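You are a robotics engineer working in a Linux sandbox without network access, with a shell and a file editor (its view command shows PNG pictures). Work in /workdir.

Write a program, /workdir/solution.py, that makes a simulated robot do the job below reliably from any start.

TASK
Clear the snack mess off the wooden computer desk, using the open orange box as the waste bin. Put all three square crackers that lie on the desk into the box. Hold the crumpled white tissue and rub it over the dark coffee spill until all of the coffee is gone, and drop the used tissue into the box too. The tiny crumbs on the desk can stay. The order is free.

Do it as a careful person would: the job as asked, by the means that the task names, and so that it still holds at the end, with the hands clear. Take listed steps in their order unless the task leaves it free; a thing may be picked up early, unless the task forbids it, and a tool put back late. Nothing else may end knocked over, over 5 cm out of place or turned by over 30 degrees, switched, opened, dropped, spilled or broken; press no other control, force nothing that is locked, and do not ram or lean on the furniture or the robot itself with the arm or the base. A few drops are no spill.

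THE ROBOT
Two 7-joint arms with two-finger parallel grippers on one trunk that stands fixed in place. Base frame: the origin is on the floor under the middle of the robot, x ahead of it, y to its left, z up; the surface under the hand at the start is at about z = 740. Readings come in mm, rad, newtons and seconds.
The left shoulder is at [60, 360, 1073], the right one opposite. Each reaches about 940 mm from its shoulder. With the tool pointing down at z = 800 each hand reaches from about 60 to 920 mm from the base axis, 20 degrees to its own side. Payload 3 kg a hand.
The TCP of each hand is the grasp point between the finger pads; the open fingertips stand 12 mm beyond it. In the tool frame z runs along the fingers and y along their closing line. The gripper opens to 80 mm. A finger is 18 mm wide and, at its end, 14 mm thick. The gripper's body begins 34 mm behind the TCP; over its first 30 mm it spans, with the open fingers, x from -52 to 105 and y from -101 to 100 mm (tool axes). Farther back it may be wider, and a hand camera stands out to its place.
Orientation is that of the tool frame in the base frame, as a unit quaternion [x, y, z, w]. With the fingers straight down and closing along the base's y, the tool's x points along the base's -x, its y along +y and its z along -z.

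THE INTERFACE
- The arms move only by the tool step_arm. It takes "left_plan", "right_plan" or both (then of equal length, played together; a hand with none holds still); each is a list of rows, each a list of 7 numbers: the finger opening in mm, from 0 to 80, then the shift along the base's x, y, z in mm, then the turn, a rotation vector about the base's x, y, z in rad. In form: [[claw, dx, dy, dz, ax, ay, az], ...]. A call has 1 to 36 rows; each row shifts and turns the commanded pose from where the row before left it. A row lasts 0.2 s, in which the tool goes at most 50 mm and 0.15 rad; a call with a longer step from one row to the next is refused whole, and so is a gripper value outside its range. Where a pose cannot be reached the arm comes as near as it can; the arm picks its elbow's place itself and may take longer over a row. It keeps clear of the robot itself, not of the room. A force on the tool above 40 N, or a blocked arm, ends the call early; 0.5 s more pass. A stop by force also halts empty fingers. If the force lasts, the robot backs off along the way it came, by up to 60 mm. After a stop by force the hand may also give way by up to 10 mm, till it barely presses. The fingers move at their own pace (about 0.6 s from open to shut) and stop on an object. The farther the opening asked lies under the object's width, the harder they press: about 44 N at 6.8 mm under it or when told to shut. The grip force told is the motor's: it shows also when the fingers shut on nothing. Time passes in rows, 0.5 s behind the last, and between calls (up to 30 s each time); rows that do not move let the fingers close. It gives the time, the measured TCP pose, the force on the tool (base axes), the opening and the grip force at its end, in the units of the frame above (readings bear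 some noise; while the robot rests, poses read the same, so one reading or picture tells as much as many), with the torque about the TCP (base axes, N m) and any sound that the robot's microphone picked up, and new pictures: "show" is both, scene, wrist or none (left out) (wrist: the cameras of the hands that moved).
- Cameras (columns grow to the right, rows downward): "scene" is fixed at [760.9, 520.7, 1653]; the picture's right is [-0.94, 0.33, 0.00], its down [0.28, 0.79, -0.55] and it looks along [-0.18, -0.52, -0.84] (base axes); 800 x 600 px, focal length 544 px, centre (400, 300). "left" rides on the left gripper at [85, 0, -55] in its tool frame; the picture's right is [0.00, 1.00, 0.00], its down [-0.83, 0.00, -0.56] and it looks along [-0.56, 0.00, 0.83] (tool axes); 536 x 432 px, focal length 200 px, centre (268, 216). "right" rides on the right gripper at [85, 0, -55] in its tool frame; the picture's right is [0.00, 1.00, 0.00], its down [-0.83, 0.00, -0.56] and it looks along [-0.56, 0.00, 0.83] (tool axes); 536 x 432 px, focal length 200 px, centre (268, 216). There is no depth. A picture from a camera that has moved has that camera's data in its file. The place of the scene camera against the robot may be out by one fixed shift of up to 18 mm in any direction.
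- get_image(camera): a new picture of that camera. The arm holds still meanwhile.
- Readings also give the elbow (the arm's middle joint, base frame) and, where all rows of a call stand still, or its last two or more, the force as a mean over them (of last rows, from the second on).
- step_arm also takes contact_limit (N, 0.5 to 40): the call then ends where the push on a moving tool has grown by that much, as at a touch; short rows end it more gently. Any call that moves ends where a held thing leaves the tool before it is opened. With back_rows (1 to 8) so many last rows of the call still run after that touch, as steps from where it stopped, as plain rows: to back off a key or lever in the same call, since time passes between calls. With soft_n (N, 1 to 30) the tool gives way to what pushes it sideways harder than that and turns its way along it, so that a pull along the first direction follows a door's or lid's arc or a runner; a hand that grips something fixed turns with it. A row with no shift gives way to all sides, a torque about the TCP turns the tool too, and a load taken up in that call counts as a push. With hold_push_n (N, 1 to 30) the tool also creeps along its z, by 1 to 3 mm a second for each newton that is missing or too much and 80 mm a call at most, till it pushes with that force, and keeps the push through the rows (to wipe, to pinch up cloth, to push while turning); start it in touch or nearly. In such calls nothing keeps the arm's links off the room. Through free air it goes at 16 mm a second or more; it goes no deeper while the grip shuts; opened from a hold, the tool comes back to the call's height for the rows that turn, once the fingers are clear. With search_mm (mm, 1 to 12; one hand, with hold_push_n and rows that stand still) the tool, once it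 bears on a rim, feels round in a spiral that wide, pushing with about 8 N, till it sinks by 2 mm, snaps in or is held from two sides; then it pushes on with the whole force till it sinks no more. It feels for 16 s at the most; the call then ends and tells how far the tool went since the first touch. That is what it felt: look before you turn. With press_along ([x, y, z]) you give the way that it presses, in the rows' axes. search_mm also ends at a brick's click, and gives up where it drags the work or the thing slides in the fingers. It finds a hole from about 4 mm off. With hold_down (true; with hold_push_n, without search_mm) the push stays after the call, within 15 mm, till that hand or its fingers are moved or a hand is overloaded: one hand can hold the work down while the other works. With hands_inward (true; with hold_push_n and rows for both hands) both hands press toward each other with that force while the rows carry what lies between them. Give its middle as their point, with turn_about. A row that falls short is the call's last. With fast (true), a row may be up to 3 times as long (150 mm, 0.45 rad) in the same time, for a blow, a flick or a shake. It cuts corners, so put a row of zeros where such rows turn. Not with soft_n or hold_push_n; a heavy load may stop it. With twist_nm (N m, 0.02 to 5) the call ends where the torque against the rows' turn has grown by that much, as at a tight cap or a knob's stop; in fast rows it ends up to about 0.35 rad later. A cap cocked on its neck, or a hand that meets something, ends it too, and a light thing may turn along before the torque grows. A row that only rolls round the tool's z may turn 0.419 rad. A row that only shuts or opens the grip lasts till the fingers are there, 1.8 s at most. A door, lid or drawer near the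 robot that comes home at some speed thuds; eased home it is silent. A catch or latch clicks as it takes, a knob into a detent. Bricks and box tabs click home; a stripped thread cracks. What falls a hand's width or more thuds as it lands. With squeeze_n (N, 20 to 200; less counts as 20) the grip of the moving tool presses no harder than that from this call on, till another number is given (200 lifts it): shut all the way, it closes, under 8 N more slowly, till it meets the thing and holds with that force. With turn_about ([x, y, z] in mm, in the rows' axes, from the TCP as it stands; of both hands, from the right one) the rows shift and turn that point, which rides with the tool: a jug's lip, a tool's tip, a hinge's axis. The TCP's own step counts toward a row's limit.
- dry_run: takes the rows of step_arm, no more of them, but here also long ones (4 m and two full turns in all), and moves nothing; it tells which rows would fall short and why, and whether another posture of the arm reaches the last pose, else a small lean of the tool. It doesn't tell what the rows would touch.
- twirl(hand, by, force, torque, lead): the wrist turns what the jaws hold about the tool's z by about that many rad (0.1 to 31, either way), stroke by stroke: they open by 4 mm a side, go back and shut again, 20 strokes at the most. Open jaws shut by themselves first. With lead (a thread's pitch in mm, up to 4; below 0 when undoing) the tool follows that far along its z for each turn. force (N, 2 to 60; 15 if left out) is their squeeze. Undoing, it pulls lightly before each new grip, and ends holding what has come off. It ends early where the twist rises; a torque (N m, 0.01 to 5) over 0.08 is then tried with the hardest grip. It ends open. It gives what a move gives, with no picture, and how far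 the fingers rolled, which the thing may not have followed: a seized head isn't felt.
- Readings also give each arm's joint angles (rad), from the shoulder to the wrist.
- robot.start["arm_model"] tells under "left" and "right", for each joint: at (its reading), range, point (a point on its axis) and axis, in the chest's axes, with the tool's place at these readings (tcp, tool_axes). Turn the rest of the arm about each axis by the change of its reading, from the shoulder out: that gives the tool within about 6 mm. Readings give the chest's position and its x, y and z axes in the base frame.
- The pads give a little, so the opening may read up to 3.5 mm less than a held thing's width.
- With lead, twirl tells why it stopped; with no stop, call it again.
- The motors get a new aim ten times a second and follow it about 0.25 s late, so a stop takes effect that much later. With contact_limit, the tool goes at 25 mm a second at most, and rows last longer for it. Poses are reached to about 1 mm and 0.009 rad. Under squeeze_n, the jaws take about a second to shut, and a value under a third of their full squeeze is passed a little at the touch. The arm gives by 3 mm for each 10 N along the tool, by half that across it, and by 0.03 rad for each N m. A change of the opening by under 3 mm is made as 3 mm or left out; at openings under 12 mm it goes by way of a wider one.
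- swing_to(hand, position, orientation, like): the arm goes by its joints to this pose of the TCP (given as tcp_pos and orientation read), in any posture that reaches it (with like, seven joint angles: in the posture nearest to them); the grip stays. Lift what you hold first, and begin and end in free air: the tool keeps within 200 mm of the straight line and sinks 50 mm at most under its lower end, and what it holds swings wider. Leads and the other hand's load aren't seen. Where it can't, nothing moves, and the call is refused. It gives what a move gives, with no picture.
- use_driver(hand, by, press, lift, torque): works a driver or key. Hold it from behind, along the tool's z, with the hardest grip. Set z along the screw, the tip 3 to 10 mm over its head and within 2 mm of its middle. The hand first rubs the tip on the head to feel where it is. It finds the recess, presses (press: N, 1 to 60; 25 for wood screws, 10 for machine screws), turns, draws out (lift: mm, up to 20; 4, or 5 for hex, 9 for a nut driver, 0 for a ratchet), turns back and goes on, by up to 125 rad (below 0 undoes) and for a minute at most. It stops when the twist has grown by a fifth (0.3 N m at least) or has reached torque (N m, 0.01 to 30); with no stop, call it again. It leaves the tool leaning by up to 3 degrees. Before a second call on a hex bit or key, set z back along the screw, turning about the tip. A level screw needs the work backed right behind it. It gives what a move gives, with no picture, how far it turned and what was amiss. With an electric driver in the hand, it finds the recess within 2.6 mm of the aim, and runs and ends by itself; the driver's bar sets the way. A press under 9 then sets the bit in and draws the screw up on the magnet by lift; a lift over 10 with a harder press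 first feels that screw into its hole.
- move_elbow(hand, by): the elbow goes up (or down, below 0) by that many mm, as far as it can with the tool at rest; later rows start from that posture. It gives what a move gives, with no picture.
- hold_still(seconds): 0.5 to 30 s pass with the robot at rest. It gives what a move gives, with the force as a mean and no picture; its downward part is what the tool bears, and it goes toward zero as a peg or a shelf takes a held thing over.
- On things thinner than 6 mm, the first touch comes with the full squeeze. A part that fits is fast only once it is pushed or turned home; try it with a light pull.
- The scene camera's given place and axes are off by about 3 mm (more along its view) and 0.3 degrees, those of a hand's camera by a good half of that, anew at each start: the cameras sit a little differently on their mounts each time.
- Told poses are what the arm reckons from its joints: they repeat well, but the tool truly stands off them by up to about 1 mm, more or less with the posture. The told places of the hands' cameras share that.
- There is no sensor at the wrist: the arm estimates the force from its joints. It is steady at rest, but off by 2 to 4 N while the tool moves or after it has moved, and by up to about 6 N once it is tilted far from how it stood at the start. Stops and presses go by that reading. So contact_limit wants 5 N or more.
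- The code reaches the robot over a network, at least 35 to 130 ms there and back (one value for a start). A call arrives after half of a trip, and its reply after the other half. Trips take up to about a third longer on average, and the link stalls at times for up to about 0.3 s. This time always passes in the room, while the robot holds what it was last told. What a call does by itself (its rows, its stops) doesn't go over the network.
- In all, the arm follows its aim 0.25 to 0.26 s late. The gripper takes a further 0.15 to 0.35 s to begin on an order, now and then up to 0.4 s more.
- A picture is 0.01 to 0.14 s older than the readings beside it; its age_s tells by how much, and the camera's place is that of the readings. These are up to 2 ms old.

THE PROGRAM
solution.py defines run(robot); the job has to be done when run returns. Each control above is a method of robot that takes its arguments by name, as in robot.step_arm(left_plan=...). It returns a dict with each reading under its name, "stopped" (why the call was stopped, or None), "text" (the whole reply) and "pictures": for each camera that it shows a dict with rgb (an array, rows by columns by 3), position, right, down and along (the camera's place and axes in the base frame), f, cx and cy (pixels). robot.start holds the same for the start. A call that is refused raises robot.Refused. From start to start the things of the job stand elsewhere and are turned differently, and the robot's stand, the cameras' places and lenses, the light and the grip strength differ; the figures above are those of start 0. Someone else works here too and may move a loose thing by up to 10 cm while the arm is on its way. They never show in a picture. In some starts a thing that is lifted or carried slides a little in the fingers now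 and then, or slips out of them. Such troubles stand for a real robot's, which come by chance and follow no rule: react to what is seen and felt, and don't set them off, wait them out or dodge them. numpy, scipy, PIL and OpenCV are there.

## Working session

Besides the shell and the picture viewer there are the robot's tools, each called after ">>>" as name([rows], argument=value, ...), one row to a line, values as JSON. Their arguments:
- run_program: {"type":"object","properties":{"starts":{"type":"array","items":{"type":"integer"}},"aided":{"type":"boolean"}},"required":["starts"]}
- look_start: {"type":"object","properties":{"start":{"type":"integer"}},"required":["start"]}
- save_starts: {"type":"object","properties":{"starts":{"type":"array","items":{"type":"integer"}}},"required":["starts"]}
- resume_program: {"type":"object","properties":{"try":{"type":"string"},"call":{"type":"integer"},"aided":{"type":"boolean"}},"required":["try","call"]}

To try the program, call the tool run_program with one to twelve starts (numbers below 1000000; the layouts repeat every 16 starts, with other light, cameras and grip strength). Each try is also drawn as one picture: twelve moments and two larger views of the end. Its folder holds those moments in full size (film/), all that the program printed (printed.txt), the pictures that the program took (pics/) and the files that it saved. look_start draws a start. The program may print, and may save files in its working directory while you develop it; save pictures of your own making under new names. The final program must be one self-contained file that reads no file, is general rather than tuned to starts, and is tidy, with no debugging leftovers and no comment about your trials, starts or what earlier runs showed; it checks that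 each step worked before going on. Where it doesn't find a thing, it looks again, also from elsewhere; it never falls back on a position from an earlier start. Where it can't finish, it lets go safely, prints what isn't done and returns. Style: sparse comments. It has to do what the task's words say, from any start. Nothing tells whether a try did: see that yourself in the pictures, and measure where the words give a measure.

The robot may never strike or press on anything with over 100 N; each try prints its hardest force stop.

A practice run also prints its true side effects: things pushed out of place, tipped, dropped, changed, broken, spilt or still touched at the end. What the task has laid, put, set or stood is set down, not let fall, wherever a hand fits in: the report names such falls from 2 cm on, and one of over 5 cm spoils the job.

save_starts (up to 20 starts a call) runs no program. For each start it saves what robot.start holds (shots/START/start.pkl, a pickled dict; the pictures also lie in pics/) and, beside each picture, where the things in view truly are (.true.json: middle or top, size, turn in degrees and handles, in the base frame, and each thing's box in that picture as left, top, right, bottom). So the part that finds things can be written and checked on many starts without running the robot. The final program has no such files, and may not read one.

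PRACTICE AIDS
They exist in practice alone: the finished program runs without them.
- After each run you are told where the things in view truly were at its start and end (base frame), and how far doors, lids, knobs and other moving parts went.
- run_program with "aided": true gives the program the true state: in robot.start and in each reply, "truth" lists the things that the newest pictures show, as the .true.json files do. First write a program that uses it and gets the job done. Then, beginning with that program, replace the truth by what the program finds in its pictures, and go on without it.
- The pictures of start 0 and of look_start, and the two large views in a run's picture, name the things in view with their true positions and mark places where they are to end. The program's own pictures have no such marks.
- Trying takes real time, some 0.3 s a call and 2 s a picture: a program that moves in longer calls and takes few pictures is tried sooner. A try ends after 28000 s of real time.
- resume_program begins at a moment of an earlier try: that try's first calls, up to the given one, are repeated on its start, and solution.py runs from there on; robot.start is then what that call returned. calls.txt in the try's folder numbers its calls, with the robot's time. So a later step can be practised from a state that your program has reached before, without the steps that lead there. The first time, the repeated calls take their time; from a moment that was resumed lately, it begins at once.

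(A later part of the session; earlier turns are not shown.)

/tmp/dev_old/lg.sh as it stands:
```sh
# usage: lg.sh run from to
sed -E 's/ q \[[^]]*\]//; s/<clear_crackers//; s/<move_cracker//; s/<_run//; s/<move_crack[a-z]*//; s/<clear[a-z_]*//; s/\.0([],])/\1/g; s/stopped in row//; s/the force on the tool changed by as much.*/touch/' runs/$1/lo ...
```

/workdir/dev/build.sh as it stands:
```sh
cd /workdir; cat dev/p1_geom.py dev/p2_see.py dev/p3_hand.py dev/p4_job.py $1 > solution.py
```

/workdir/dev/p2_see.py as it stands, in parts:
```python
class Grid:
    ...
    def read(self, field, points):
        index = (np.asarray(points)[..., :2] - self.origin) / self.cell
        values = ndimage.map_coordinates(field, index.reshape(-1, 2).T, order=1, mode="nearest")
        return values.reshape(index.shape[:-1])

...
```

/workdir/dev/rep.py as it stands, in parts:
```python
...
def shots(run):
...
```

```bash
cd /workdir; cat dev/p4_job.py
```

```text
def shortfall(value, wanted, scale):
    return (np.maximum(wanted - value, 0) / scale) ** 2


def cheapest(options, extra_cost):
    """Of (cost, pose) options, the one that is cheapest with extra_cost(pose) added."""
    best = (np.inf, None)
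    for cost, pose in sorted(options, key=lambda option: option[0]):
        if cost >= best[0]:
            break
        cost += extra_cost(pose)
        if cost < best[0]:
            best = (cost, pose)
    return best


def zigzag(start, low, high, lane_axis):
    """Rows that sweep a rectangle in close lanes."""
    path = [start]
    for i, lane in enumerate(np.linspace(low[lane_axis], high[lane_axis], int((high - low)[lane_axis] / 12) + 2)):
        path += [np.where(np.arange(2) == lane_axis, lane, end) for end in ((high, low) if i % 2 else (low, high))]
    steps = []
    for a, b in itertools.pairwise(path):
        count = int(apart(a, b) / 16) + 1
        steps += [(*((b - a) / count), 0, 0, 0, 0)] * count
    return steps


class Job:
    def __init__(self, robot):
        self.robot = robot
        self.left, self.right = Hand(robot, "left"), Hand(robot, "right")
        self.start_views = self.desk = self.box = self.coffee = self.tissue = None
        self.crackers, self.binned, self.misses = [], [], []
        self.delivered = 0
        self.spill_views, self.film = [], np.empty((0, 2))
        self.creases_before = None

    def attempt(self, step, tries):
        """Repeat a step until it tells whether its part of the job is done."""
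        for _ in range(tries):
            try:
                done = step()
                if done is not None:
                    return done
            except Trouble as trouble:
                print(f"Trying again: {trouble}.")
                self.free_hands()
        return False

    def free_hands(self):
        for hand in (self.left, self.right):
            for _ in range(2):
                try:
                    hand.get_clear()
                    break
                except Trouble as trouble:
                    print(f"While freeing the hand: {trouble}.")

    def make_room(self, hand):
        """Send the other hand out of this one's way; a load stays over the desk."""
        other = self.right if hand is self.left else self.left
        if other.holding:
            other.travel(Pose(np.array([self.desk.front + 130, 450 * other.side, TRAVEL_Z + 40]), other.pose.yaw))
        elif other.side * other.pose.pos[1] < 330:
            other.travel(other.rest)

    # Looking

    def scene_view(self):
        self.make_room(self.left)
        self.make_room(self.right)
        return View(self.robot.get_image(camera="scene")["pictures"]["scene"])

    def wide_views(self):
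        """Views of the desk from one place after another."""
        for hand, x, y, z in ((self.left, 670, 220, 1020), (self.right, 700, -40, 1000), (self.left, 780, 80, 960),
                              (self.left, 740, 420, 1000), (self.right, 800, -300, 1040)):
            self.make_room(hand)
            hand.travel(hand.within_reach(Pose(np.array([x, y, z], float))))
            yield hand.view()
        yield self.scene_view()

    def search(self, find):
        for view in self.wide_views():
            found = find(view, self.desk, self.box)
            if found is not None:
                return found
        return None

    def look_at_box(self):
        """Measure the box from above; returns the view of it."""
        hand, guess = self.right, (*self.box.centre[:2], self.box.yaw)
        for z, closer in ((LOOK_Z, True), (LOOK_Z, True), (LOOK_Z + 80, False), (LOOK_Z + 40, True)):
            pos = np.array([*guess[:2], z])
            yaw = min(hand.yaws(pos, guess[2] + np.pi / 2, np.pi), key=lambda a: abs(a - hand.pose.yaw))
            self.make_room(hand)
            hand.travel(hand.within_reach(Pose(pos, yaw)))
            view = hand.view()
            box = find_box(view, self.box)
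            if box is not None:
                self.box = box
                if apart(box.centre, pos) < 25:
                    return view
            guess = guess_box(view if closer or hand.holding else self.scene_view())
        raise Trouble("the box was not found")

    def look_at_spill(self):
        hand, centre = self.right, self.coffee.mean(axis=0)
        out = hand.azimuth(centre)
        self.make_room(hand)
        hand.travel(hand.within_reach(Pose(np.array([*centre, TRAVEL_Z]), out, 0.2 * unit(out))))
        return hand.view()

    def note_crackers(self, view):
        found = [new for new in find_crackers(view, self.desk, self.box) if view.shows(new, self.box)
                 or all(apart(old.centre, new.centre) > 45 for old in self.crackers)]
        unseen = [old for old in self.crackers if not view.shows(old, self.box)
                  and all(apart(old.centre, new.centre) > 35 for new in found)]
        self.crackers = [cracker for cracker in found + unseen if self.missed(cracker) < 4]

    def missed(self, cracker):
        return sum(apart(cracker.centre, place) < 25 for place in self.misses)

    def survey(self):
        if self.start_views is None:
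            self.start_views = [hand.view(self.robot.start["pictures"][hand.name]) for hand in (self.left, self.right)]
            self.box = Block.standing(*guess_box(self.start_views[1]), BOX_SIZE)
        self.look_at_box()
        view = next(self.wide_views())
        self.desk = Desk([view] + self.start_views, self.box)
        self.coffee = find_coffee(view, self.desk, self.box)
        self.tissue = find_tissue(view, self.desk, self.box)
        self.note_crackers(view)
        return True

    # Planning

    def risk(self, hand, pose, opening=0.0):
        """Cost of the hand standing in a pose: infinite out of reach or in collision."""
        slack = hand.slack(pose)
        if slack < 5:
            return np.inf
        axes = pose.axes
        body = pose.pos + HAND_POINTS @ axes.T
        tips = pose.pos + finger_points(opening) @ axes.T
        box_gap = min(self.box.distance(body).min(), self.box.distance(tips).min(),
                      self.box.distance(hand.wrist(pose.pos, axes)) - 85)
        desk_gap = body[:, 2].min() - DESK_Z
        if box_gap < 5 or desk_gap < 6 or body[:, 0].max() > self.desk.front + FREE_DEPTH:
            return np.inf
        room = self.desk.clutter_distance(body[body[:, 2] < body[:, 2].min() + 70]).min()
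        return (shortfall(slack, 25, 10) + shortfall(box_gap, 22, 7) + shortfall(desk_gap, 16, 7)
                + shortfall(room, 30, 8))

    def coffee_distance(self, points):
        if self.coffee is None:
            return np.inf
        return np.linalg.norm(np.atleast_2d(points)[:, None, :2] - self.coffee[::3], axis=-1).min()

    def plan_grasp(self, hand, cracker, steadiness=0.1):
        """The best way for a hand to take a cracker by its edges, with its cost."""
        others = [other for other in self.crackers if other is not cracker]
        now, options = hand.pose, []
        for face, skew, tilt, offset in itertools.product(
                hand.yaws(cracker.centre, cracker.yaw, np.pi / 2), np.radians([0, 6, -6, 12, -12, 18, -18]),
                np.radians(np.arange(-40, 41, 5)), (0, 6, -6, 11, -11)):
            if hand.side * (face + skew - hand.azimuth(cracker.centre)) < -3.55:
                continue
            pose = Pose(np.array([*(cracker.centre[:2] + offset * unit(face)), touch_height(tilt) + 1]),
                        face + skew, tilt * unit(face + skew))
            change = abs(pose.yaw - now.yaw) + np.linalg.norm(pose.lean - now.lean)
            options.append(((skew / 0.14) ** 2 + (tilt / 0.4) ** 2 + (offset / 8) ** 2 + steadiness * change, pose))

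        def extra(pose):
            cost = self.risk(hand, pose, GRASP_OPENING)
            if np.isfinite(cost):
                tips = pose.pos + finger_points(GRASP_OPENING) @ pose.axes.T
                cost += sum(shortfall(other.distance(tips).min(), 10, 3) for other in others)
                cost += 2 * shortfall(self.coffee_distance(tips[tips[:, 2] < DESK_Z + 10]), 6, 3)
            return cost
        return cheapest(options, extra)

    def plan_drag(self, hand, cracker):
        """The best way to set the shut fingers on top of a cracker, with its cost."""
        options = []
        for yaw, tilt, offset in itertools.product(hand.yaws(cracker.centre, 0.0, np.pi / 12),
                                                   np.radians(np.arange(-45, 46, 5)), (0, 10, -10)):
            pos = np.array([*(cracker.centre[:2] + offset * unit(yaw)), touch_height(tilt) + CRACKER_SIZE[2]])
            cost = (tilt / 0.4) ** 2 + (offset / 8) ** 2 + 0.1 * abs(yaw - hand.pose.yaw)
            options.append((cost, Pose(pos, yaw, tilt * unit(yaw))))
        return cheapest(options, lambda pose: self.risk(hand, pose))

    def plan_pinch(self, hand):
        """The best way to pinch up the middle of the tissue, with its cost."""
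        centre = self.tissue.mean(axis=0)
        long_side = bearing(np.linalg.svd(self.tissue - centre, full_matrices=False)[2][0])
        best_yaw, options = long_side + (0 if hand is self.left else np.pi / 2), []
        for yaw, tilt in itertools.product(hand.yaws(centre, best_yaw, np.pi / 8), np.radians(np.arange(-40, 41, 10))):
            cost = (wrap(yaw - best_yaw, np.pi) / 0.6) ** 2 + (tilt / 0.25) ** 2 + abs(yaw - hand.pose.yaw) / 4
            options.append((cost, Pose(np.array([*centre, touch_height(tilt) + 1]), yaw, tilt * unit(yaw))))
        return cheapest(options, lambda pose: self.risk(hand, pose, PINCH_OPENING))

    def plan_relay(self, hand, carry, radius):
        """Where to set a thing down, in the pose carry, so that the right hand gets it easily."""
        spots = Grid((self.desk.front, self.desk.front + 330, -250, 300), carry.pos[2], 15).points.reshape(-1, 3)
        options = []
        for spot in spots[self.desk.margin(spots) > radius + 10]:
            cost = (shortfall(self.right.slack(Pose(spot)), 35, 15) + shortfall(self.box.distance(spot), 120, 18)
                    + shortfall(self.desk.margin(spot), radius + 40, 20) + apart(spot, carry.pos) / 400
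                    + shortfall(self.coffee_distance(spot), 60, 10)
                    + sum(shortfall(apart(spot, other.centre), 90, 10) for other in self.crackers))
            options.append((cost, carry.over(spot)))

        def extra(pose):
            on_the_way = [carry.over(xy) for xy in np.linspace(carry.pos, pose.pos, 7)[1:-1]]
            blocked = any(np.isinf(self.risk(hand, between, hand.opening)) for between in on_the_way)
            return np.inf if blocked else self.risk(hand, pose, GRASP_OPENING)

        goal = cheapest(options, extra)[1]
        if goal is None:
            raise Trouble("there is no free place in the middle of the desk")
        return goal

    def plan_entry(self, height, keep_off):
        """Where the right hand lets go in the box, clear of the places keep_off; it only fits in lengthwise."""
        hand, box, options = self.right, self.box, []
        for yaw, along in itertools.product(hand.yaws(box.centre, box.yaw + np.pi / 2, np.pi), (-36, 0, 36)):
            pos = box.centre + np.array([*(along * unit(box.yaw) + HAND_OFF_CENTRE * unit(yaw)), 0])
            under = sum((np.abs(box.local(pos) - box.local(place))[:2] < (64, 48)).all() for place in keep_off)
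            pos[2] = DESK_Z + BOX_WALL + height + CRACKER_SIZE[2] * (under > 0)
            cost = 2 * under + (along == 0) + abs(yaw - hand.pose.yaw) / 4
            options.append((cost, Pose(pos, yaw)))
        pose = cheapest(options, lambda p: shortfall(hand.slack(p), 25, 8))[1]
        if hand.slack(pose) < 2:
            raise Trouble("the box is out of reach")
        return pose

    # Handling

    def lower_into_box(self, height, beside_crackers):
        """Bring the right hand's load down into the box, the TCP that high above what lies there."""
        hand = self.right
        for _ in range(3):
            view = self.look_at_box()
            entry = self.plan_entry(height, find_binned(view, self.box) if beside_crackers else [])
            hand.move(entry.at_height(LOOK_Z))
            hand.move(entry.at_height(TRAVEL_Z))
            if hand.feel(entry) < 14:
                return
            hand.rise(LOOK_Z)
        raise Trouble("the hand did not get into the box")

    def sight(self, hand, cracker, within):
        """The cracker as the hand's camera shows it now."""
        known = len(self.crackers)
        self.note_crackers(hand.view())
        for seen in self.crackers:
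            if apart(seen.centre, cracker.centre) < within:
                return seen
        if len(self.crackers) >= known or hand.pose.pos[2] > TRAVEL_Z - 10:
            raise Trouble("the cracker is not where it was")
        # From very near, the hand's shadow can hide a cracker that has not moved.
        self.crackers.append(cracker)
        return cracker

    def pick_cracker(self, hand, cracker, grasp):
        """Take hold of a cracker, looking again on the way down."""
        hand.claw = GRASP_OPENING
        hand.travel(grasp.at_height(TRAVEL_Z))
        for z in (DESK_Z + 65, DESK_Z + 30):
            cracker = self.sight(hand, cracker, 25)
            grasp = self.plan_grasp(hand, cracker, steadiness=10)[1]
            if grasp is None:
                raise Trouble("the cracker cannot be reached")
            if not hand.is_at(grasp.at_height(hand.pose.pos[2]), 15):
                hand.travel(grasp.at_height(TRAVEL_Z))
            hand.move(grasp.at_height(z), 30.0)
        cracker = self.sight(hand, cracker, 6)
        if hand.feel(grasp.at_height(grasp.pos[2] - 4)) > 7:
            raise Trouble("a finger came down on something")
        hand.move(grasp.at_height(hand.pose.pos[2] + 1))
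        hand.take(GENTLE_OPENING, squeeze_n=20)
        self.crackers.remove(cracker)
        return cracker, grasp

    def drag_cracker(self, hand, cracker, touch):
        """Slide a cracker that the fingers cannot get round toward the middle of the desk."""
        hand.claw = GRASP_OPENING
        hand.travel(touch.at_height(TRAVEL_Z))
        cracker = self.sight(hand, cracker, 8)
        self.crackers.remove(cracker)
        hand.claw = 4.0
        hand.move(touch.at_height(touch.pos[2] + 20), 30.0)
        way = self.plan_relay(hand, touch, 32).pos - touch.pos
        hand.feel(touch.at_height(touch.pos[2] - 3))
        step = way * min(1, 70 / max(np.linalg.norm(way), 1)) / 10
        hand.play([(*step, 0, 0, 0)] * 10, hold_push_n=5, press_along=DOWN)
        hand.rise()
        hand.release(GRASP_OPENING)
        self.note_crackers(hand.view())

    def carry_cracker(self, hand, cracker, grasp):
        """Take a cracker into the box, or to where the right hand gets it easily."""
        cracker, grasp = self.pick_cracker(hand, cracker, grasp)
        tilt = np.linalg.norm(grasp.lean)
        if hand is self.right and tilt < 0.4:
            self.lower_into_box(FINGERTIP + 3 + 30 * np.sin(tilt), beside_crackers=True)
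            hand.release(hand.opening + 12)
            self.delivered += 1
            hand.rise()
            return
        taken_at = hand.pose
        carry = taken_at.at_height(taken_at.pos[2] + 14)
        goal = self.plan_relay(hand, carry, 32)
        hand.move(carry, 20.0)
        hand.move(goal, 30.0)
        hand.feel(goal.at_height(taken_at.pos[2]))
        hand.release(GRASP_OPENING)
        xy = cracker.centre[:2] + goal.pos[:2] - taken_at.pos[:2]
        self.crackers.append(Block.standing(*xy, cracker.yaw, CRACKER_SIZE))
        hand.rise()
        if hand is self.left:
            self.note_crackers(hand.view())

    def clear_crackers(self):
        """Bring the easiest cracker one step on."""
        if not self.crackers:
            if max(len(find_binned(self.look_at_box(), self.box)), self.delivered) >= CRACKERS:
                return True
            for view in self.wide_views():
                self.note_crackers(view)
                if self.crackers:
                    break
            else:
                return False
        plans = []
        for planner, action, effort in ((self.plan_grasp, self.carry_cracker, 0), (self.plan_drag, self.drag_cracker, 12)):
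            for cracker, hand in itertools.product(self.crackers, (self.right, self.left)):
                if all(plan[0] > effort for plan in plans) or not effort:
                    cost, pose = planner(hand, cracker)
                    cost += effort + 3 * (hand is self.left) + 5 * self.missed(cracker)
                    plans.append((cost, action, hand, cracker, pose))
        _, action, hand, cracker, pose = min(plans, key=lambda plan: plan[0])
        self.misses.append(cracker.centre)
        if pose is None:
            self.crackers.remove(cracker)
            raise Trouble("a cracker is out of reach")
        self.make_room(hand)
        action(hand, cracker, pose)
        if action == self.carry_cracker:
            self.misses.pop()
        return None

    def pinch_tissue(self, hand):
        """Pinch up the tissue, looking again on the way down."""
        self.make_room(hand)
        hand.claw = PINCH_OPENING
        for _ in range(4):
            pinch = self.plan_pinch(hand)[1]
            if pinch is None:
                self.tissue = None
                raise Trouble("the tissue cannot be reached")
            hand.travel(pinch.at_height(TRAVEL_Z + 30))
            self.tissue = find_tissue(hand.view(), self.desk, self.box)
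            if self.tissue is None:
                raise Trouble("the tissue is not where it was")
            if apart(self.tissue.mean(axis=0), pinch.pos) < 15:
                break
        hand.move(pinch.at_height(DESK_Z + 45))
        self.tissue = find_tissue(hand.view(), self.desk, self.box)
        if self.tissue is not None and apart(self.tissue.mean(axis=0), pinch.pos) > 35:
            raise Trouble("the tissue has moved")
        self.tissue = None
        hand.feel(pinch.at_height(pinch.pos[2] - 5))
        hand.play([STILL] * 3, hold_push_n=4, press_along=DOWN)
        hand.take(0.0, hold_push_n=4, press_along=DOWN, squeeze_n=200)
        hand.rise()

    def rub(self, points, turn):
        """Rub the held tissue over an area, crosswise to the turn before."""
        hand, margin = self.left, min(12 + 5 * turn, 22)
        low, high = points.min(axis=0) - margin, points.max(axis=0) + margin
        centre, corners = (low + high) / 2, list(itertools.product(*zip(low, high)))
        options = [((tilt / 0.2) ** 2 + abs(yaw - hand.pose.yaw) / 2,
                    Pose(np.array([*centre, touch_height(tilt) + 1]), yaw, tilt * unit(hand.azimuth(centre))))
                   for yaw in hand.yaws(centre, hand.pose.yaw, np.pi / 6) for tilt in (0, 0.1, 0.2, 0.3, 0.4)]
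        pose = cheapest(options, lambda p: max(self.risk(hand, p.over(corner)) for corner in corners))[1]
        if pose is None:
            self.film = self.film[:0]
            raise Trouble("the spill cannot be reached")
        self.make_room(hand)
        hand.travel(pose.at_height(DESK_Z + 35))
        hand.feel(pose.at_height(pose.pos[2] - 5))
        stopped = hand.play(zigzag(hand.pose.pos[:2], low, high, turn % 2), hold_push_n=6, press_along=DOWN)
        on_desk = hand.pose.pos[2] < pose.pos[2] + 8
        hand.rise()
        return on_desk and not stopped

    def wipe(self):
        """Rub once more; the spill is gone when that takes up nothing and no film shows."""
        if self.coffee is None:
            self.coffee = self.search(find_coffee)
            if self.coffee is None:
                return False
        if not self.left.holding:
            if self.tissue is None:
                self.tissue = self.search(find_tissue)
            if self.tissue is None:
                return False
            self.pinch_tissue(self.left)
        if not self.spill_views:
            self.spill_views.append(self.look_at_spill())
            closer = find_coffee(self.spill_views[0], self.desk, self.box)
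            self.coffee = self.coffee if closer is None else closer
            self.spill_views[0] = self.look_at_spill()
        if not self.rub(np.vstack([self.coffee, self.film]), len(self.spill_views) - 1):
            return None
        view, centre = self.look_at_spill(), self.coffee.mean(axis=0)
        self.film = find_film(view, self.spill_views[0], centre, self.desk, self.box)
        taken_up = find_film(self.spill_views[-1], view, centre, self.desk, self.box)
        self.spill_views.append(view)
        clean = len(self.film) + len(taken_up) == 0 and find_coffee(view, self.desk, self.box) is None
        return True if clean else None

    def lay_tissue_down(self):
        hand = self.left
        self.make_room(hand)
        start = hand.within_reach(Pose(np.array([self.desk.front + 130, 200, DESK_Z + 16]), hand.pose.yaw))
        hand.travel(self.plan_relay(hand, start, 80).at_height(DESK_Z + 20))
        hand.release(80.0)
        hand.rise(TRAVEL_Z + 30)
        self.tissue = find_tissue(hand.view(), self.desk, self.box)

    def bin_tissue(self):
        """Bring the used tissue one step on toward the box."""
        self.coffee = None
        if self.creases_before is None:
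            self.creases_before = crumpled_area(self.look_at_box(), self.box)
        if self.left.holding:
            self.lay_tissue_down()
        if self.tissue is None:
            self.tissue = self.search(find_tissue)
        if self.tissue is None:
            return crumpled_area(self.look_at_box(), self.box) > self.creases_before + 1000
        if self.plan_pinch(self.right)[0] > self.plan_pinch(self.left)[0] + 6:
            self.pinch_tissue(self.left)
            return None
        self.pinch_tissue(self.right)
        self.right.rise(LOOK_Z)
        self.lower_into_box(45.0, beside_crackers=False)
        self.right.release(80.0)
        self.right.rise(LOOK_Z)
        return True if crumpled_area(self.look_at_box(), self.box) > self.creases_before + 1000 else None

    def finish(self):
        self.free_hands()
        for hand in (self.left, self.right):
            hand.travel(hand.rest)
        return True


def run(robot):
    job = Job(robot)
    crackers = coffee = tissue = False
    if job.attempt(job.survey, 3):
        crackers = job.attempt(job.clear_crackers, 24)
        coffee = job.attempt(job.wipe, 8)
        tissue = job.attempt(job.bin_tissue, 8)
        if not crackers:
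            job.misses.clear()
            crackers = job.attempt(job.clear_crackers, 8)
    job.attempt(job.finish, 2)
    for done, what in ((crackers, "not all three crackers were seen in the box"),
                       (coffee, "the coffee was not seen to be gone"),
                       (tissue, "the tissue was not seen in the box")):
        if not done:
            print(f"Not done: {what}.")
```

```bash
cd /workdir; sh dev/build.sh dev/p9_log.py; cat dev/lg.sh; cat dev/rep.py; cat dev/base.py | head -50; cat dev/e4.py; ls runs
```

```text
# usage: lg.sh run from to [width]   (call numbers)
python3 - "$@" <<'PY'
import sys,re
run,a,b=sys.argv[1],int(sys.argv[2]),int(sys.argv[3]);w=int(sys.argv[4]) if len(sys.argv)>4 else 150
n=0;last=None
for l in open(f'/workdir/runs/{run}/log.txt'):
    m=re.match(r'(\d+) ',l)
    if m:n=int(m[1])
    if not a<=n<=b or 'get_image' in l:continue
    l=re.sub(r' q \[[^]]*\]','',l.rstrip());l=re.sub(r'\.0([],)])',r'\1',l).replace(', ',',').replace("'",'')
    l=re.sub(r'stopped in row (\d+) \(\w+ hand\): ',r'r\1 ',l);l=re.sub(r'the force on the tool changed by as much.*?(heard|$)',r'touch \1',l)
    l=re.sub(r'<(clear_cr|carry_cr|bin_tis|wipe)\S*','',l);l=re.sub(r'^    ',' ',l)
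    if 'TRUTH' in l:
        l=re.sub(r'\(shoe,\[([^]]*),798\]',r'(box,[\1]',l)
        if l==last:continue
        last=l
    print(l[:w])
PY
import sys,re,glob,ast;sys.path.insert(0,'/workdir/dev')
from u import *
from mont import mont
exec(open('/workdir/dev/p1_geom.py').read()+open('/workdir/dev/p2_see.py').read())
np.set_printoptions(precision=2,suppress=True,linewidth=200)
CAM=np.array([[0,1,0],[-.8266,0,-.5628],[-.5628,0,.8266]]).T
def mkview(path,opening=80):
    p=loadpic(path)
    if 'scene' in path: return View(p)
    A=np.array([p['right'],p['down'],p['along']]).T@CAM.T;pos=p['position']-A@[85,0,-55]
    v=View(p,[b.placed(pos,A) for b in HAND_BODY[:1]+finger_blocks(opening)]);v.tcp=pos;v.tilt=np.degrees(np.arccos(np.clip(-A[2,2],-1,1)));return v
def shots(run):
    files={c:[f for f in sorted(glob.glob(f'/workdir/runs/{run}/pics/*_{c}.png')) if '/000_' not in f] for c in('left','right','scene')}
    op={'left':80,'right':80,'scene':0};out=[]
    for l in open(f'/workdir/runs/{run}/log.txt'):
        m=re.match(r'\d+ t\S+ ([LR]) \[.*?\] o (\S+)',l)
        if m:op['left' if m[1]=='L' else 'right']=float(m[2])
        m=re.match(r'(\d+) get_image (\w+) (\S*)',l)
        if m and files[m[2]]:out.append(dict(n=int(m[1]),cam=m[2],who=m[3],path=files[m[2]].pop(0),op=op[m[2]],truth=[]))
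        if 'TRUTH' in l:out[-1]['truth']=ast.literal_eval(l.split('TRUTH')[1].strip())
    return out
def setting(run):
    k=int(run.split('start')[1])%16;b=[t for t in truth(k) if 'box' in t['name']][0]
    box=Block.standing(*b['centre'][:2],np.radians(b['yaw']),BOX_SIZE)
    S=shots(run);w=[s for s in S if 'wide_views' in s['who']][0]
    return S,box,Desk([mkview(w['path'])]+[mkview(f'/workdir/runs/{run}/pics/000_{c}.png') for c in('left','right')],box)
def grey(x,g,o=128): return cv2.cvtColor(np.clip(x*g+o,0,255).astype('u1'),cv2.COLOR_GRAY2BGR)
import numpy as np, cv2
from scipy.spatial.transform import Rotation as Rot
R0=np.diag([-1.,1.,-1.])
def orient(yaw,lean=(0,0)):
    # lean: horizontal direction in which the fingers point, length = angle
    return Rot.from_rotvec([lean[1],-lean[0],0]).as_matrix()@Rot.from_rotvec([0,0,yaw]).as_matrix()@R0
class Hand:
    def __init__(s,robot,name):
        s.r=robot;s.n=name;s.yaw=0.;s.lean=np.zeros(2);s.claw=80.;s.take(robot.start)
    def take(s,o):
        s.o=o;n=s.n
        s.pos=np.array(o[n+'_tcp_pos']);s.R=Rot.from_quat(o[n+'_orientation']).as_matrix()
        s.f=np.array(o[n+'_contact_force']);s.open=o[n+'_opening']
    def log(s,t=''):
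        o=s.o;print(t,s.n,'t',o['clock'],s.pos,'f',s.f,'open',s.open,o[s.n+'_grip_force'],'stop',o['stopped'],'q',o[s.n+'_joint angles'])
    def rows(s,rows,**k):
        o=s.r.step_arm(**{s.n+'_plan':[[float(v) for v in r] for r in rows]},**k);s.take(o);return o
    def go(s,pos=None,yaw=None,lean=None,claw=None,step=40,**k):
        pos=s.pos if pos is None else np.array(pos,float);yaw=s.yaw if yaw is None else yaw
        lean=s.lean if lean is None else np.array(lean,float)
        if claw is not None:s.claw=claw
        n=int(max(np.linalg.norm(pos-s.pos)/step,(abs(yaw-s.yaw)+np.linalg.norm(lean-s.lean))/.13))+1
        rows=[];Rp=s.R
        for i in range(1,n+1):
            t=i/n;R=orient(s.yaw+t*(yaw-s.yaw),s.lean+t*(lean-s.lean))
            rows.append([s.claw,*((pos-s.pos)/n),*Rot.from_matrix(R@Rp.T).as_rotvec()]);Rp=R
        for i in range(0,n,36):o=s.rows(rows[i:i+36],**k)
        s.yaw=yaw;s.lean=lean
        return o
    def pic(s): return s.r.get_image(camera=s.n)['pictures'][s.n]
def thing(o,name): return [t for t in o['truth'] if t['name']==name]
def run(robot):
    h=Hand(robot,'right')
    print(robot.start['text'][-700:].replace('\n',' | ')[:100], robot.start['right_orientation'],robot.start['right_joint angles'],robot.start['right_torque'])
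    def show(o):
        print(o['clock'],h.pos,h.open,o['right_grip_force'],h.f,(o['stopped'] or '')[:40],[l for l in o['text'].split('\n') if 'heard' in l],[(c['centre'],c['yaw'],c.get('tilt'),c.get('foot_top_z')) for c in o['truth'] if 'crack' in c['name'] and abs(c['centre'][1]-36)<30 or c['centre'][0]>3000])
    show(h.rows([[41.5,0,0,0,0,0,0]],show='wrist'))
    for dz in (3,3,6,10,10,10,10,10,10,20):
        show(h.rows([[41.5,0,0,dz,0,0,0]],show='wrist'))
002_start0
003_start0
004_start0
007_start0
007_start10
007_start15
007_start7
008_start10
009_start10
010_start10
011_start10
012_start10
013_start1
013_start10
013_start15
013_start2
013_start3
013_start45
014_start15
```

```bash
cd /workdir; sh dev/lg.sh 013_start15 55 76 220
```

```text
55 t97.5 L [852.7,33,769.9] o 43.8 7.8 f [2.3,-1.5,0.5] move
56 t99.5 L [651.3,49.9,769.4] o 43.8 8.3 f [1.9,-0.9,0.9] move
57 t102.2 L [651.4,49.9,756.6] o 43.8 8.1 f [1,-0.7,1.1] feel
58 t103.6 L [651.3,49.9,756.5] o 65.8 0.1 f [1.1,-0.7,1.3] release
59 t105.1 L [650.9,49.4,895] o 65.8 0.0 f [1.4,-1.5,0.3] move<rise
 TRUTH [(crac,[666,36,744],48),(box,[801,-223],92),(crac,[829,-258,748],-178),(crac,[951,82,744],69),(crum,[716,282,745],None)]
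 find_crackers [(662.9,39,48),(947.6,84,72)]
61 t108.8 L [520.6,400.7,1020.8] o 65.8 0.2 f [0.3,-0.3,0.8] move<travel<make_room
62 t112.5 R [662.4,36.3,895.2] o 65.6 0.0 f [-0.4,-0.1,-0.1] move<travel<pick_cracker
 find_crackers [(666.4,36.1,48),(953.6,81.8,70)]
64 t115.6 R [665.4,37.2,805.3] o 65.6 0.0 f [-0.2,-1.5,-0.3] move<pick_cracker
 find_crackers [(666.3,36.2,48)]
66 t117.3 R [666.3,37,769.7] o 65.6 0.0 f [0.2,0.1,1] move<pick_cracker
 find_crackers [(666.5,36.2,48)]
68 t121.1 R [667.2,36.5,752.4] o 65.6 0.2 f [-0.6,0.8,5.5] feel<pick_cracker
69 t122.0 R [667.1,36.4,752.4] o 65.3 0.0 f [1.5,0.9,5] move<pick_cracker
70 t123.8 R [665.7,35.9,752.5] o 43.8 6.8 f [-0.5,-1,1.8] take<pick_cracker STOP r2 the force on the tool passed its limit at 40 N (the readings are from after the stop); the commanded pose is now the me
71 t124.9 R [665.9,36,810.5] o 41.8 0.1 f [-0.3,1.4,-1] move<rise<travel<look_at_box<lower_into_box STOP r3 the held thing left the tool; the commanded pose is now the measured one heard: crash
72 t126.2 R [665.8,36,810.5] o 41.8 0.0 f [-0.6,1,-0.6] move<rise<travel<look_at_box<lower_into_box
   PRINT Trying again: the right hand lost what it held.
73 t127.6 R [665.9,36,810.5] o 65.8 0.2 f [-0.7,0.9,-0.6] release<get_clear<free_hands
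74 t128.8 R [665.8,35.8,895.6] o 65.8 0.0 f [-0.7,-0.2,-0.4] move<rise<get_clear<free_hands
   PRINT Trying again: a cracker is out of reach.
75 t131.2 R [801.5,-222.6,991.3] o 65.8 0.1 f [0.1,0.5,0] move<travel<look_at_box
 TRUTH [(crac,[7050,5700,-59996],48),(box,[801,-223],92),(crac,[829,-258,748],-178),(crac,[951,82,744],69),(crum,[716,282,745],None)]
 find_box (801.4,-223.3,92)
 find_binned [[830,-258]]
```

```bash
cd /workdir; for r in runs/013_*; do echo $r; grep -B2 "take<pick_cracker" $r/log.txt | sed -e 's/ q \[[^]]*\]//' -e 's/<carry.*STOP/ STOP/' -e 's/<carry_cracker<clear_crackers//' | cut -c1-150; done
```

```text
runs/013_start1
18 t26.0 L [806.7, 84.8, 754.3] o 65.9 0.1 f [-0.6, -0.7, -0.4] feel<pick_cracker STOP stopped in row 12 (left hand): the force on the tool changed by
19 t26.9 L [806.6, 83.9, 755.6] o 65.9 0.0 f [-0.9, -0.7, -0.6] move<pick_cracker 
20 t29.6 L [806.2, 84.0, 755.1] o 43.5 12.5 f [-0.5, -1.2, -0.8] take<pick_cracker 
--
34 t51.4 R [687.8, 84.3, 752.0] o 65.9 0.1 f [0.5, 0.6, 2.6] feel<pick_cracker STOP stopped in row 12 (right hand): the force on the tool changed by a
35 t52.1 R [687.7, 84.1, 752.9] o 65.9 0.0 f [0.4, 0.3, 1.2] move<pick_cracker 
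36 t55.5 R [687.7, 83.6, 752.9] o 43.5 12.7 f [-0.1, -0.7, 0.3] take<pick_cracker 
--
52 t86.2 L [691.6, -11.9, 754.9] o 65.6 0.0 f [-0.2, 0.8, 0.1] feel<pick_cracker STOP stopped in row 12 (left hand): the force on the tool changed by 
53 t86.9 L [690.2, -11.3, 755.6] o 65.6 0.1 f [0.5, -0.2, 0.2] move<pick_cracker 
54 t89.4 L [690.1, -11.3, 755.5] o 43.5 11.4 f [0.4, -0.3, 0.2] take<pick_cracker 
--
68 t111.8 R [703.9, 52.7, 752.4] o 65.6 0.0 f [0.4, 0.7, 2.1] feel<pick_cracker STOP stopped in row 12 (right hand): the force on the tool changed by 
69 t112.5 R [703.0, 52.2, 753.6] o 65.6 0.1 f [-0.4, 0.7, -0.2] move<pick_cracker 
70 t114.6 R [703.0, 52.2, 753.6] o 43.5 11.9 f [-0.4, 0.7, -0.3] take<pick_cracker 
--
86 t151.8 L [886.8, 120.6, 755.3] o 65.6 0.1 f [0.4, -0.5, 0.5] feel<pick_cracker STOP stopped in row 12 (left hand): the force on the tool changed by
87 t152.5 L [887.4, 119.7, 756.2] o 65.6 0.1 f [-1.2, -0.7, 0.2] move<pick_cracker 
88 t155.1 L [887.4, 119.7, 756.1] o 43.5 12.4 f [-1.1, -0.9, -0.1] take<pick_cracker 
--
102 t180.3 R [705.1, 65.1, 752.0] o 65.6 0.1 f [0.1, 0.5, 1.9] feel<pick_cracker STOP stopped in row 12 (right hand): the force on the tool changed by
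103 t181.0 R [705.3, 65.3, 752.9] o 65.6 0.1 f [-0.5, 1.0, -0.3] move<pick_cracker 
104 t183.4 R [705.3, 65.3, 752.8] o 43.5 12.0 f [-0.5, 1.0, -0.3] take<pick_cracker 
runs/013_start10
13 t21.4 R [623.5, 31.1, 752.3] o 66.0 0.1 f [0.4, 0.4, -0.5] feel<pick_cracker STOP stopped in row 12 (right hand): the force on the tool changed by 
14 t22.1 R [623.4, 31.5, 753.3] o 66.0 0.0 f [0.4, 0.4, -0.9] move<pick_cracker 
15 t24.1 R [623.3, 31.3, 753.1] o 43.7 10.9 f [0.4, 0.3, -0.8] take<pick_cracker 
--
31 t56.0 L [875.0, 168.8, 754.7] o 66.0 0.1 f [-1.6, -0.1, -0.3] feel<pick_cracker STOP stopped in row 12 (left hand): the force on the tool changed b
32 t56.7 L [875.0, 168.8, 755.5] o 66.0 0.2 f [-1.7, 0.7, -0.4] move<pick_cracker 
33 t58.7 L [875.0, 168.9, 755.5] o 43.7 11.0 f [-1.6, 0.5, -0.5] take<pick_cracker 
--
47 t82.1 R [704.2, 49.0, 752.5] o 66.5 0.1 f [-0.5, 0.8, 0.8] feel<pick_cracker STOP stopped in row 12 (right hand): the force on the tool changed by 
48 t83.0 R [704.4, 49.0, 753.4] o 66.2 0.0 f [-0.1, 0.4, 0.5] move<pick_cracker 
49 t85.0 R [703.8, 50.0, 753.1] o 43.7 10.9 f [-0.3, -0.4, 0.1] take<pick_cracker 
--
65 t120.0 L [854.6, 36.9, 755.1] o 66.2 0.0 f [0.3, -0.4, 0.8] feel<pick_cracker STOP stopped in row 12 (left hand): the force on the tool changed by 
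66 t120.8 L [854.4, 37.7, 755.9] o 66.2 0.0 f [1.4, 1.2, -0.4] move<pick_cracker 
67 t122.8 L [854.0, 37.7, 755.6] o 43.7 10.6 f [0.9, 1.1, -0.2] take<pick_cracker 
--
81 t148.7 R [713.3, 51.2, 752.3] o 65.5 0.1 f [-0.3, 1.0, 0.7] feel<pick_cracker STOP stopped in row 12 (right hand): the force on the tool changed by
82 t149.6 R [713.5, 52.3, 753.3] o 65.5 0.0 f [-0.4, 0.8, 0.8] move<pick_cracker 
83 t151.5 R [713.4, 52.3, 753.0] o 43.7 12.0 f [-0.7, 0.9, 0.8] take<pick_cracker 
runs/013_start15
18 t29.2 L [778.9, -14.1, 754.9] o 66.0 0.0 f [2.3, -0.2, 1.3] feel<pick_cracker STOP stopped in row 12 (left hand): the force on the tool changed by 
19 t30.1 L [777.3, -15.4, 755.9] o 66.0 0.1 f [2.5, -0.8, 0.6] move<pick_cracker 
20 t32.3 L [777.4, -15.4, 755.9] o 43.6 10.6 f [2.8, -1.0, 0.5] take<pick_cracker 
--
34 t57.8 R [653.0, 45.5, 752.4] o 66.0 0.0 f [0.9, -0.8, 0.8] feel<pick_cracker STOP stopped in row 12 (right hand): the force on the tool changed by 
35 t58.6 R [653.0, 45.2, 753.5] o 66.0 0.0 f [0.4, -0.5, -0.1] move<pick_cracker 
36 t60.7 R [652.4, 45.3, 753.3] o 43.6 11.1 f [0.5, 0.1, -0.1] take<pick_cracker 
--
52 t93.5 L [854.1, 33.8, 755.1] o 65.6 0.1 f [1.6, -1.8, 1.2] feel<pick_cracker STOP stopped in row 12 (left hand): the force on the tool changed by a
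53 t94.3 L [853.0, 32.7, 755.8] o 65.6 0.0 f [1.4, -1.4, 0.9] move<pick_cracker 
54 t96.5 L [852.8, 32.3, 756.2] o 43.8 8.1 f [1.0, -2.2, 0.6] take<pick_cracker 
--
68 t121.1 R [667.2, 36.5, 752.4] o 65.6 0.2 f [-0.6, 0.8, 5.5] feel<pick_cracker 
69 t122.0 R [667.1, 36.4, 752.4] o 65.3 0.0 f [1.5, 0.9, 5.0] move<pick_cracker 
70 t123.8 R [665.7, 35.9, 752.5] o 43.8 6.8 f [-0.5, -1.0, 1.8] take<pick_cracker STOP stopped in row 2 (right hand): the force on the tool passed its
--
87 t151.7 R [667.1, 39.2, 752.6] o 65.8 0.3 f [-0.4, -0.5, 0.3] feel<pick_cracker STOP stopped in row 12 (right hand): the force on the tool changed b
88 t152.6 R [665.1, 37.7, 753.3] o 65.8 0.1 f [-0.6, -1.1, 0.8] move<pick_cracker 
89 t154.8 R [664.9, 37.8, 753.2] o 41.8 0.0 f [-0.9, -1.5, 0.7] take<pick_cracker 
--
97 t165.9 R [665.9, 38.2, 752.4] o 65.8 0.8 f [-1.1, -0.6, 2.2] feel<pick_cracker STOP stopped in row 12 (right hand): the force on the tool changed b
98 t166.8 R [664.9, 39.3, 753.2] o 65.8 0.1 f [-1.6, -1.8, 1.9] move<pick_cracker 
99 t168.9 R [665.0, 39.2, 753.2] o 41.8 0.0 f [-1.5, -1.5, 1.5] take<pick_cracker 
runs/013_start2
14 t22.1 R [663.8, -45.4, 752.1] o 66.0 0.6 f [-0.9, -1.1, 0.8] feel<pick_cracker STOP stopped in row 12 (right hand): the force on the tool changed b
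15 t22.9 R [663.7, -45.3, 753.2] o 66.0 0.0 f [-0.8, -1.0, 0.0] move<pick_cracker 
16 t24.4 R [663.6, -45.2, 753.2] o 43.9 7.0 f [-0.7, -1.0, 0.0] take<pick_cracker 
--
31 t52.2 R [665.1, 158.4, 753.6] o 65.6 0.1 f [-1.0, -0.1, 2.0] feel<pick_cracker STOP stopped in row 12 (right hand): the force on the tool changed b
32 t53.0 R [664.4, 159.1, 754.7] o 65.6 0.1 f [-1.1, -0.4, 1.1] move<pick_cracker 
33 t54.4 R [664.5, 159.1, 754.6] o 43.9 6.2 f [-1.0, -0.4, 1.2] take<pick_cracker 
--
49 t84.4 L [838.6, 138.6, 753.6] o 66.0 1.2 f [-1.5, 2.4, 4.1] feel<pick_cracker 
50 t85.2 L [838.8, 138.9, 753.8] o 65.6 0.0 f [1.1, -0.6, 1.7] move<pick_cracker 
51 t86.5 L [838.6, 139.0, 753.8] o 43.9 6.3 f [-1.3, 0.4, 2.4] take<pick_cracker 
--
65 t108.2 R [729.4, 3.7, 751.9] o 65.6 0.0 f [-1.0, 0.2, 1.9] feel<pick_cracker STOP stopped in row 12 (right hand): the force on the tool changed by 
66 t108.9 R [730.3, 2.9, 752.9] o 65.6 0.1 f [-1.2, 0.8, 0.9] move<pick_cracker 
67 t110.3 R [730.3, 2.8, 752.8] o 43.9 6.1 f [-1.2, 0.8, 1.0] take<pick_cracker 
runs/013_start3
14 t22.7 R [623.7, -30.7, 752.4] o 66.0 0.0 f [-1.2, -0.4, 0.9] feel<pick_cracker STOP stopped in row 12 (right hand): the force on the tool changed b
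15 t23.4 R [623.9, -30.4, 753.5] o 66.0 0.0 f [-1.0, -0.1, 0.5] move<pick_cracker 
16 t25.1 R [623.5, -29.9, 753.8] o 43.6 10.9 f [-0.9, 0.5, 2.9] take<pick_cracker 
--
32 t62.1 L [790.8, 35.3, 754.3] o 66.0 0.0 f [0.5, -0.1, 0.3] feel<pick_cracker STOP stopped in row 12 (left hand): the force on the tool changed by a
33 t62.9 L [790.0, 34.6, 755.2] o 66.0 0.0 f [0.6, 0.3, 0.4] move<pick_cracker 
34 t65.2 L [789.9, 34.6, 755.1] o 43.6 11.0 f [0.5, 0.3, 0.4] take<pick_cracker 
--
48 t87.1 R [693.0, 56.6, 752.5] o 65.6 0.1 f [-0.9, 0.2, 0.8] feel<pick_cracker STOP stopped in row 12 (right hand): the force on the tool changed by 
49 t87.8 R [692.6, 56.4, 753.5] o 65.6 0.0 f [-1.1, -0.6, -0.4] move<pick_cracker 
50 t89.6 R [692.6, 56.3, 753.5] o 43.6 10.7 f [-1.0, -0.6, -0.4] take<pick_cracker 
--
66 t129.2 L [856.0, 124.0, 755.1] o 65.6 0.0 f [0.5, -0.6, 0.8] feel<pick_cracker STOP stopped in row 12 (left hand): the force on the tool changed by
67 t129.9 L [856.4, 124.7, 756.0] o 65.6 0.1 f [0.4, -0.1, 0.2] move<pick_cracker 
68 t131.5 L [856.4, 124.7, 756.1] o 43.6 10.4 f [0.5, -1.2, 0.1] take<pick_cracker 
--
82 t153.5 R [685.6, 65.6, 752.5] o 65.6 0.0 f [-0.4, -1.0, -0.2] feel<pick_cracker STOP stopped in row 12 (right hand): the force on the tool changed 
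83 t154.2 R [684.3, 65.2, 753.5] o 65.6 0.1 f [0.2, -1.5, 0.1] move<pick_cracker 
84 t156.2 R [684.2, 65.2, 753.4] o 43.6 11.2 f [0.2, -1.2, 0.2] take<pick_cracker 
runs/013_start45
13 t22.9 R [656.3, 14.1, 754.0] o 66.0 0.1 f [1.5, 0.9, 2.0] feel<pick_cracker STOP stopped in row 12 (right hand): the force on the tool changed by a
14 t23.7 R [656.6, 13.1, 755.5] o 66.0 0.1 f [0.5, 0.0, -0.2] move<pick_cracker 
15 t25.5 R [655.3, 13.3, 754.9] o 43.5 8.8 f [0.2, -0.3, 1.0] take<pick_cracker 
--
30 t52.1 R [777.5, 39.3, 754.5] o 65.5 0.0 f [1.0, 0.6, 2.0] feel<pick_cracker STOP stopped in row 12 (right hand): the force on the tool changed by a
31 t53.0 R [778.9, 39.6, 755.4] o 65.5 0.1 f [0.4, 0.8, 1.2] move<pick_cracker 
32 t54.6 R [778.8, 39.6, 755.5] o 43.8 8.4 f [0.5, 0.8, 1.5] take<pick_cracker 
--
48 t84.8 L [865.6, 175.3, 755.1] o 66.0 0.0 f [-0.9, -0.4, 2.5] feel<pick_cracker STOP stopped in row 12 (left hand): the force on the tool changed by
49 t85.6 L [865.5, 175.6, 756.1] o 66.0 0.0 f [-1.4, 0.9, 1.6] move<pick_cracker 
50 t87.2 L [865.5, 175.7, 756.2] o 43.8 8.7 f [-1.4, 0.9, 1.7] take<pick_cracker 
--
64 t109.8 R [705.4, 50.4, 752.3] o 65.5 0.0 f [-0.4, 0.1, 1.0] feel<pick_cracker STOP stopped in row 12 (right hand): the force on the tool changed by
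65 t110.7 R [705.3, 49.2, 753.4] o 65.5 0.0 f [-0.8, -0.3, 1.3] move<pick_cracker 
66 t112.3 R [705.4, 49.2, 753.5] o 43.8 9.0 f [-0.5, 0.1, 0.7] take<pick_cracker 
```

```bash
cd /workdir; cat > /tmp/v.py <<'E'
exec(open('/workdir/dev/rep.py').read())
S=shots('013_start15')
ims=[cv2.resize(cv2.imread(s['path']),None,fx=1.4,fy=1.4) for s in S if s['n'] in (65,67,84,86)]
print([s['n'] for s in S])
cv2.imwrite('/tmp/a.png',np.vstack([np.hstack(ims[:2]),np.hstack(ims[2:4])]) if len(ims)==4 else np.hstack(ims))
E
python3 /tmp/v.py; cat shots/15/*scene.true.json 2>/dev/null | head -c 1500; ls shots/15 shots/15/pics
```

```text
[3, 6, 8, 10, 13, 15, 17, 26, 29, 31, 33, 39, 47, 49, 51, 60, 63, 65, 67, 76, 79, 82, 84, 86, 92, 94, 96, 102, 104, 107, 110, 113, 116, 119, 122, 125, 127, 129, 131, 133, 135, 142, 144, 154, 170, 180, 182, 188, 191, 193, 200, 207, 208, 211, 214, 217, 220, 222, 225, 228, 231, 234, 237, 240, 243, 245, 247, 249]
shots/15:
pics
start.pkl

shots/15/pics:
000_left.json
000_left.png
000_left.true.json
000_right.json
000_right.png
000_right.true.json
000_scene.json
000_scene.png
000_scene.true.json
```

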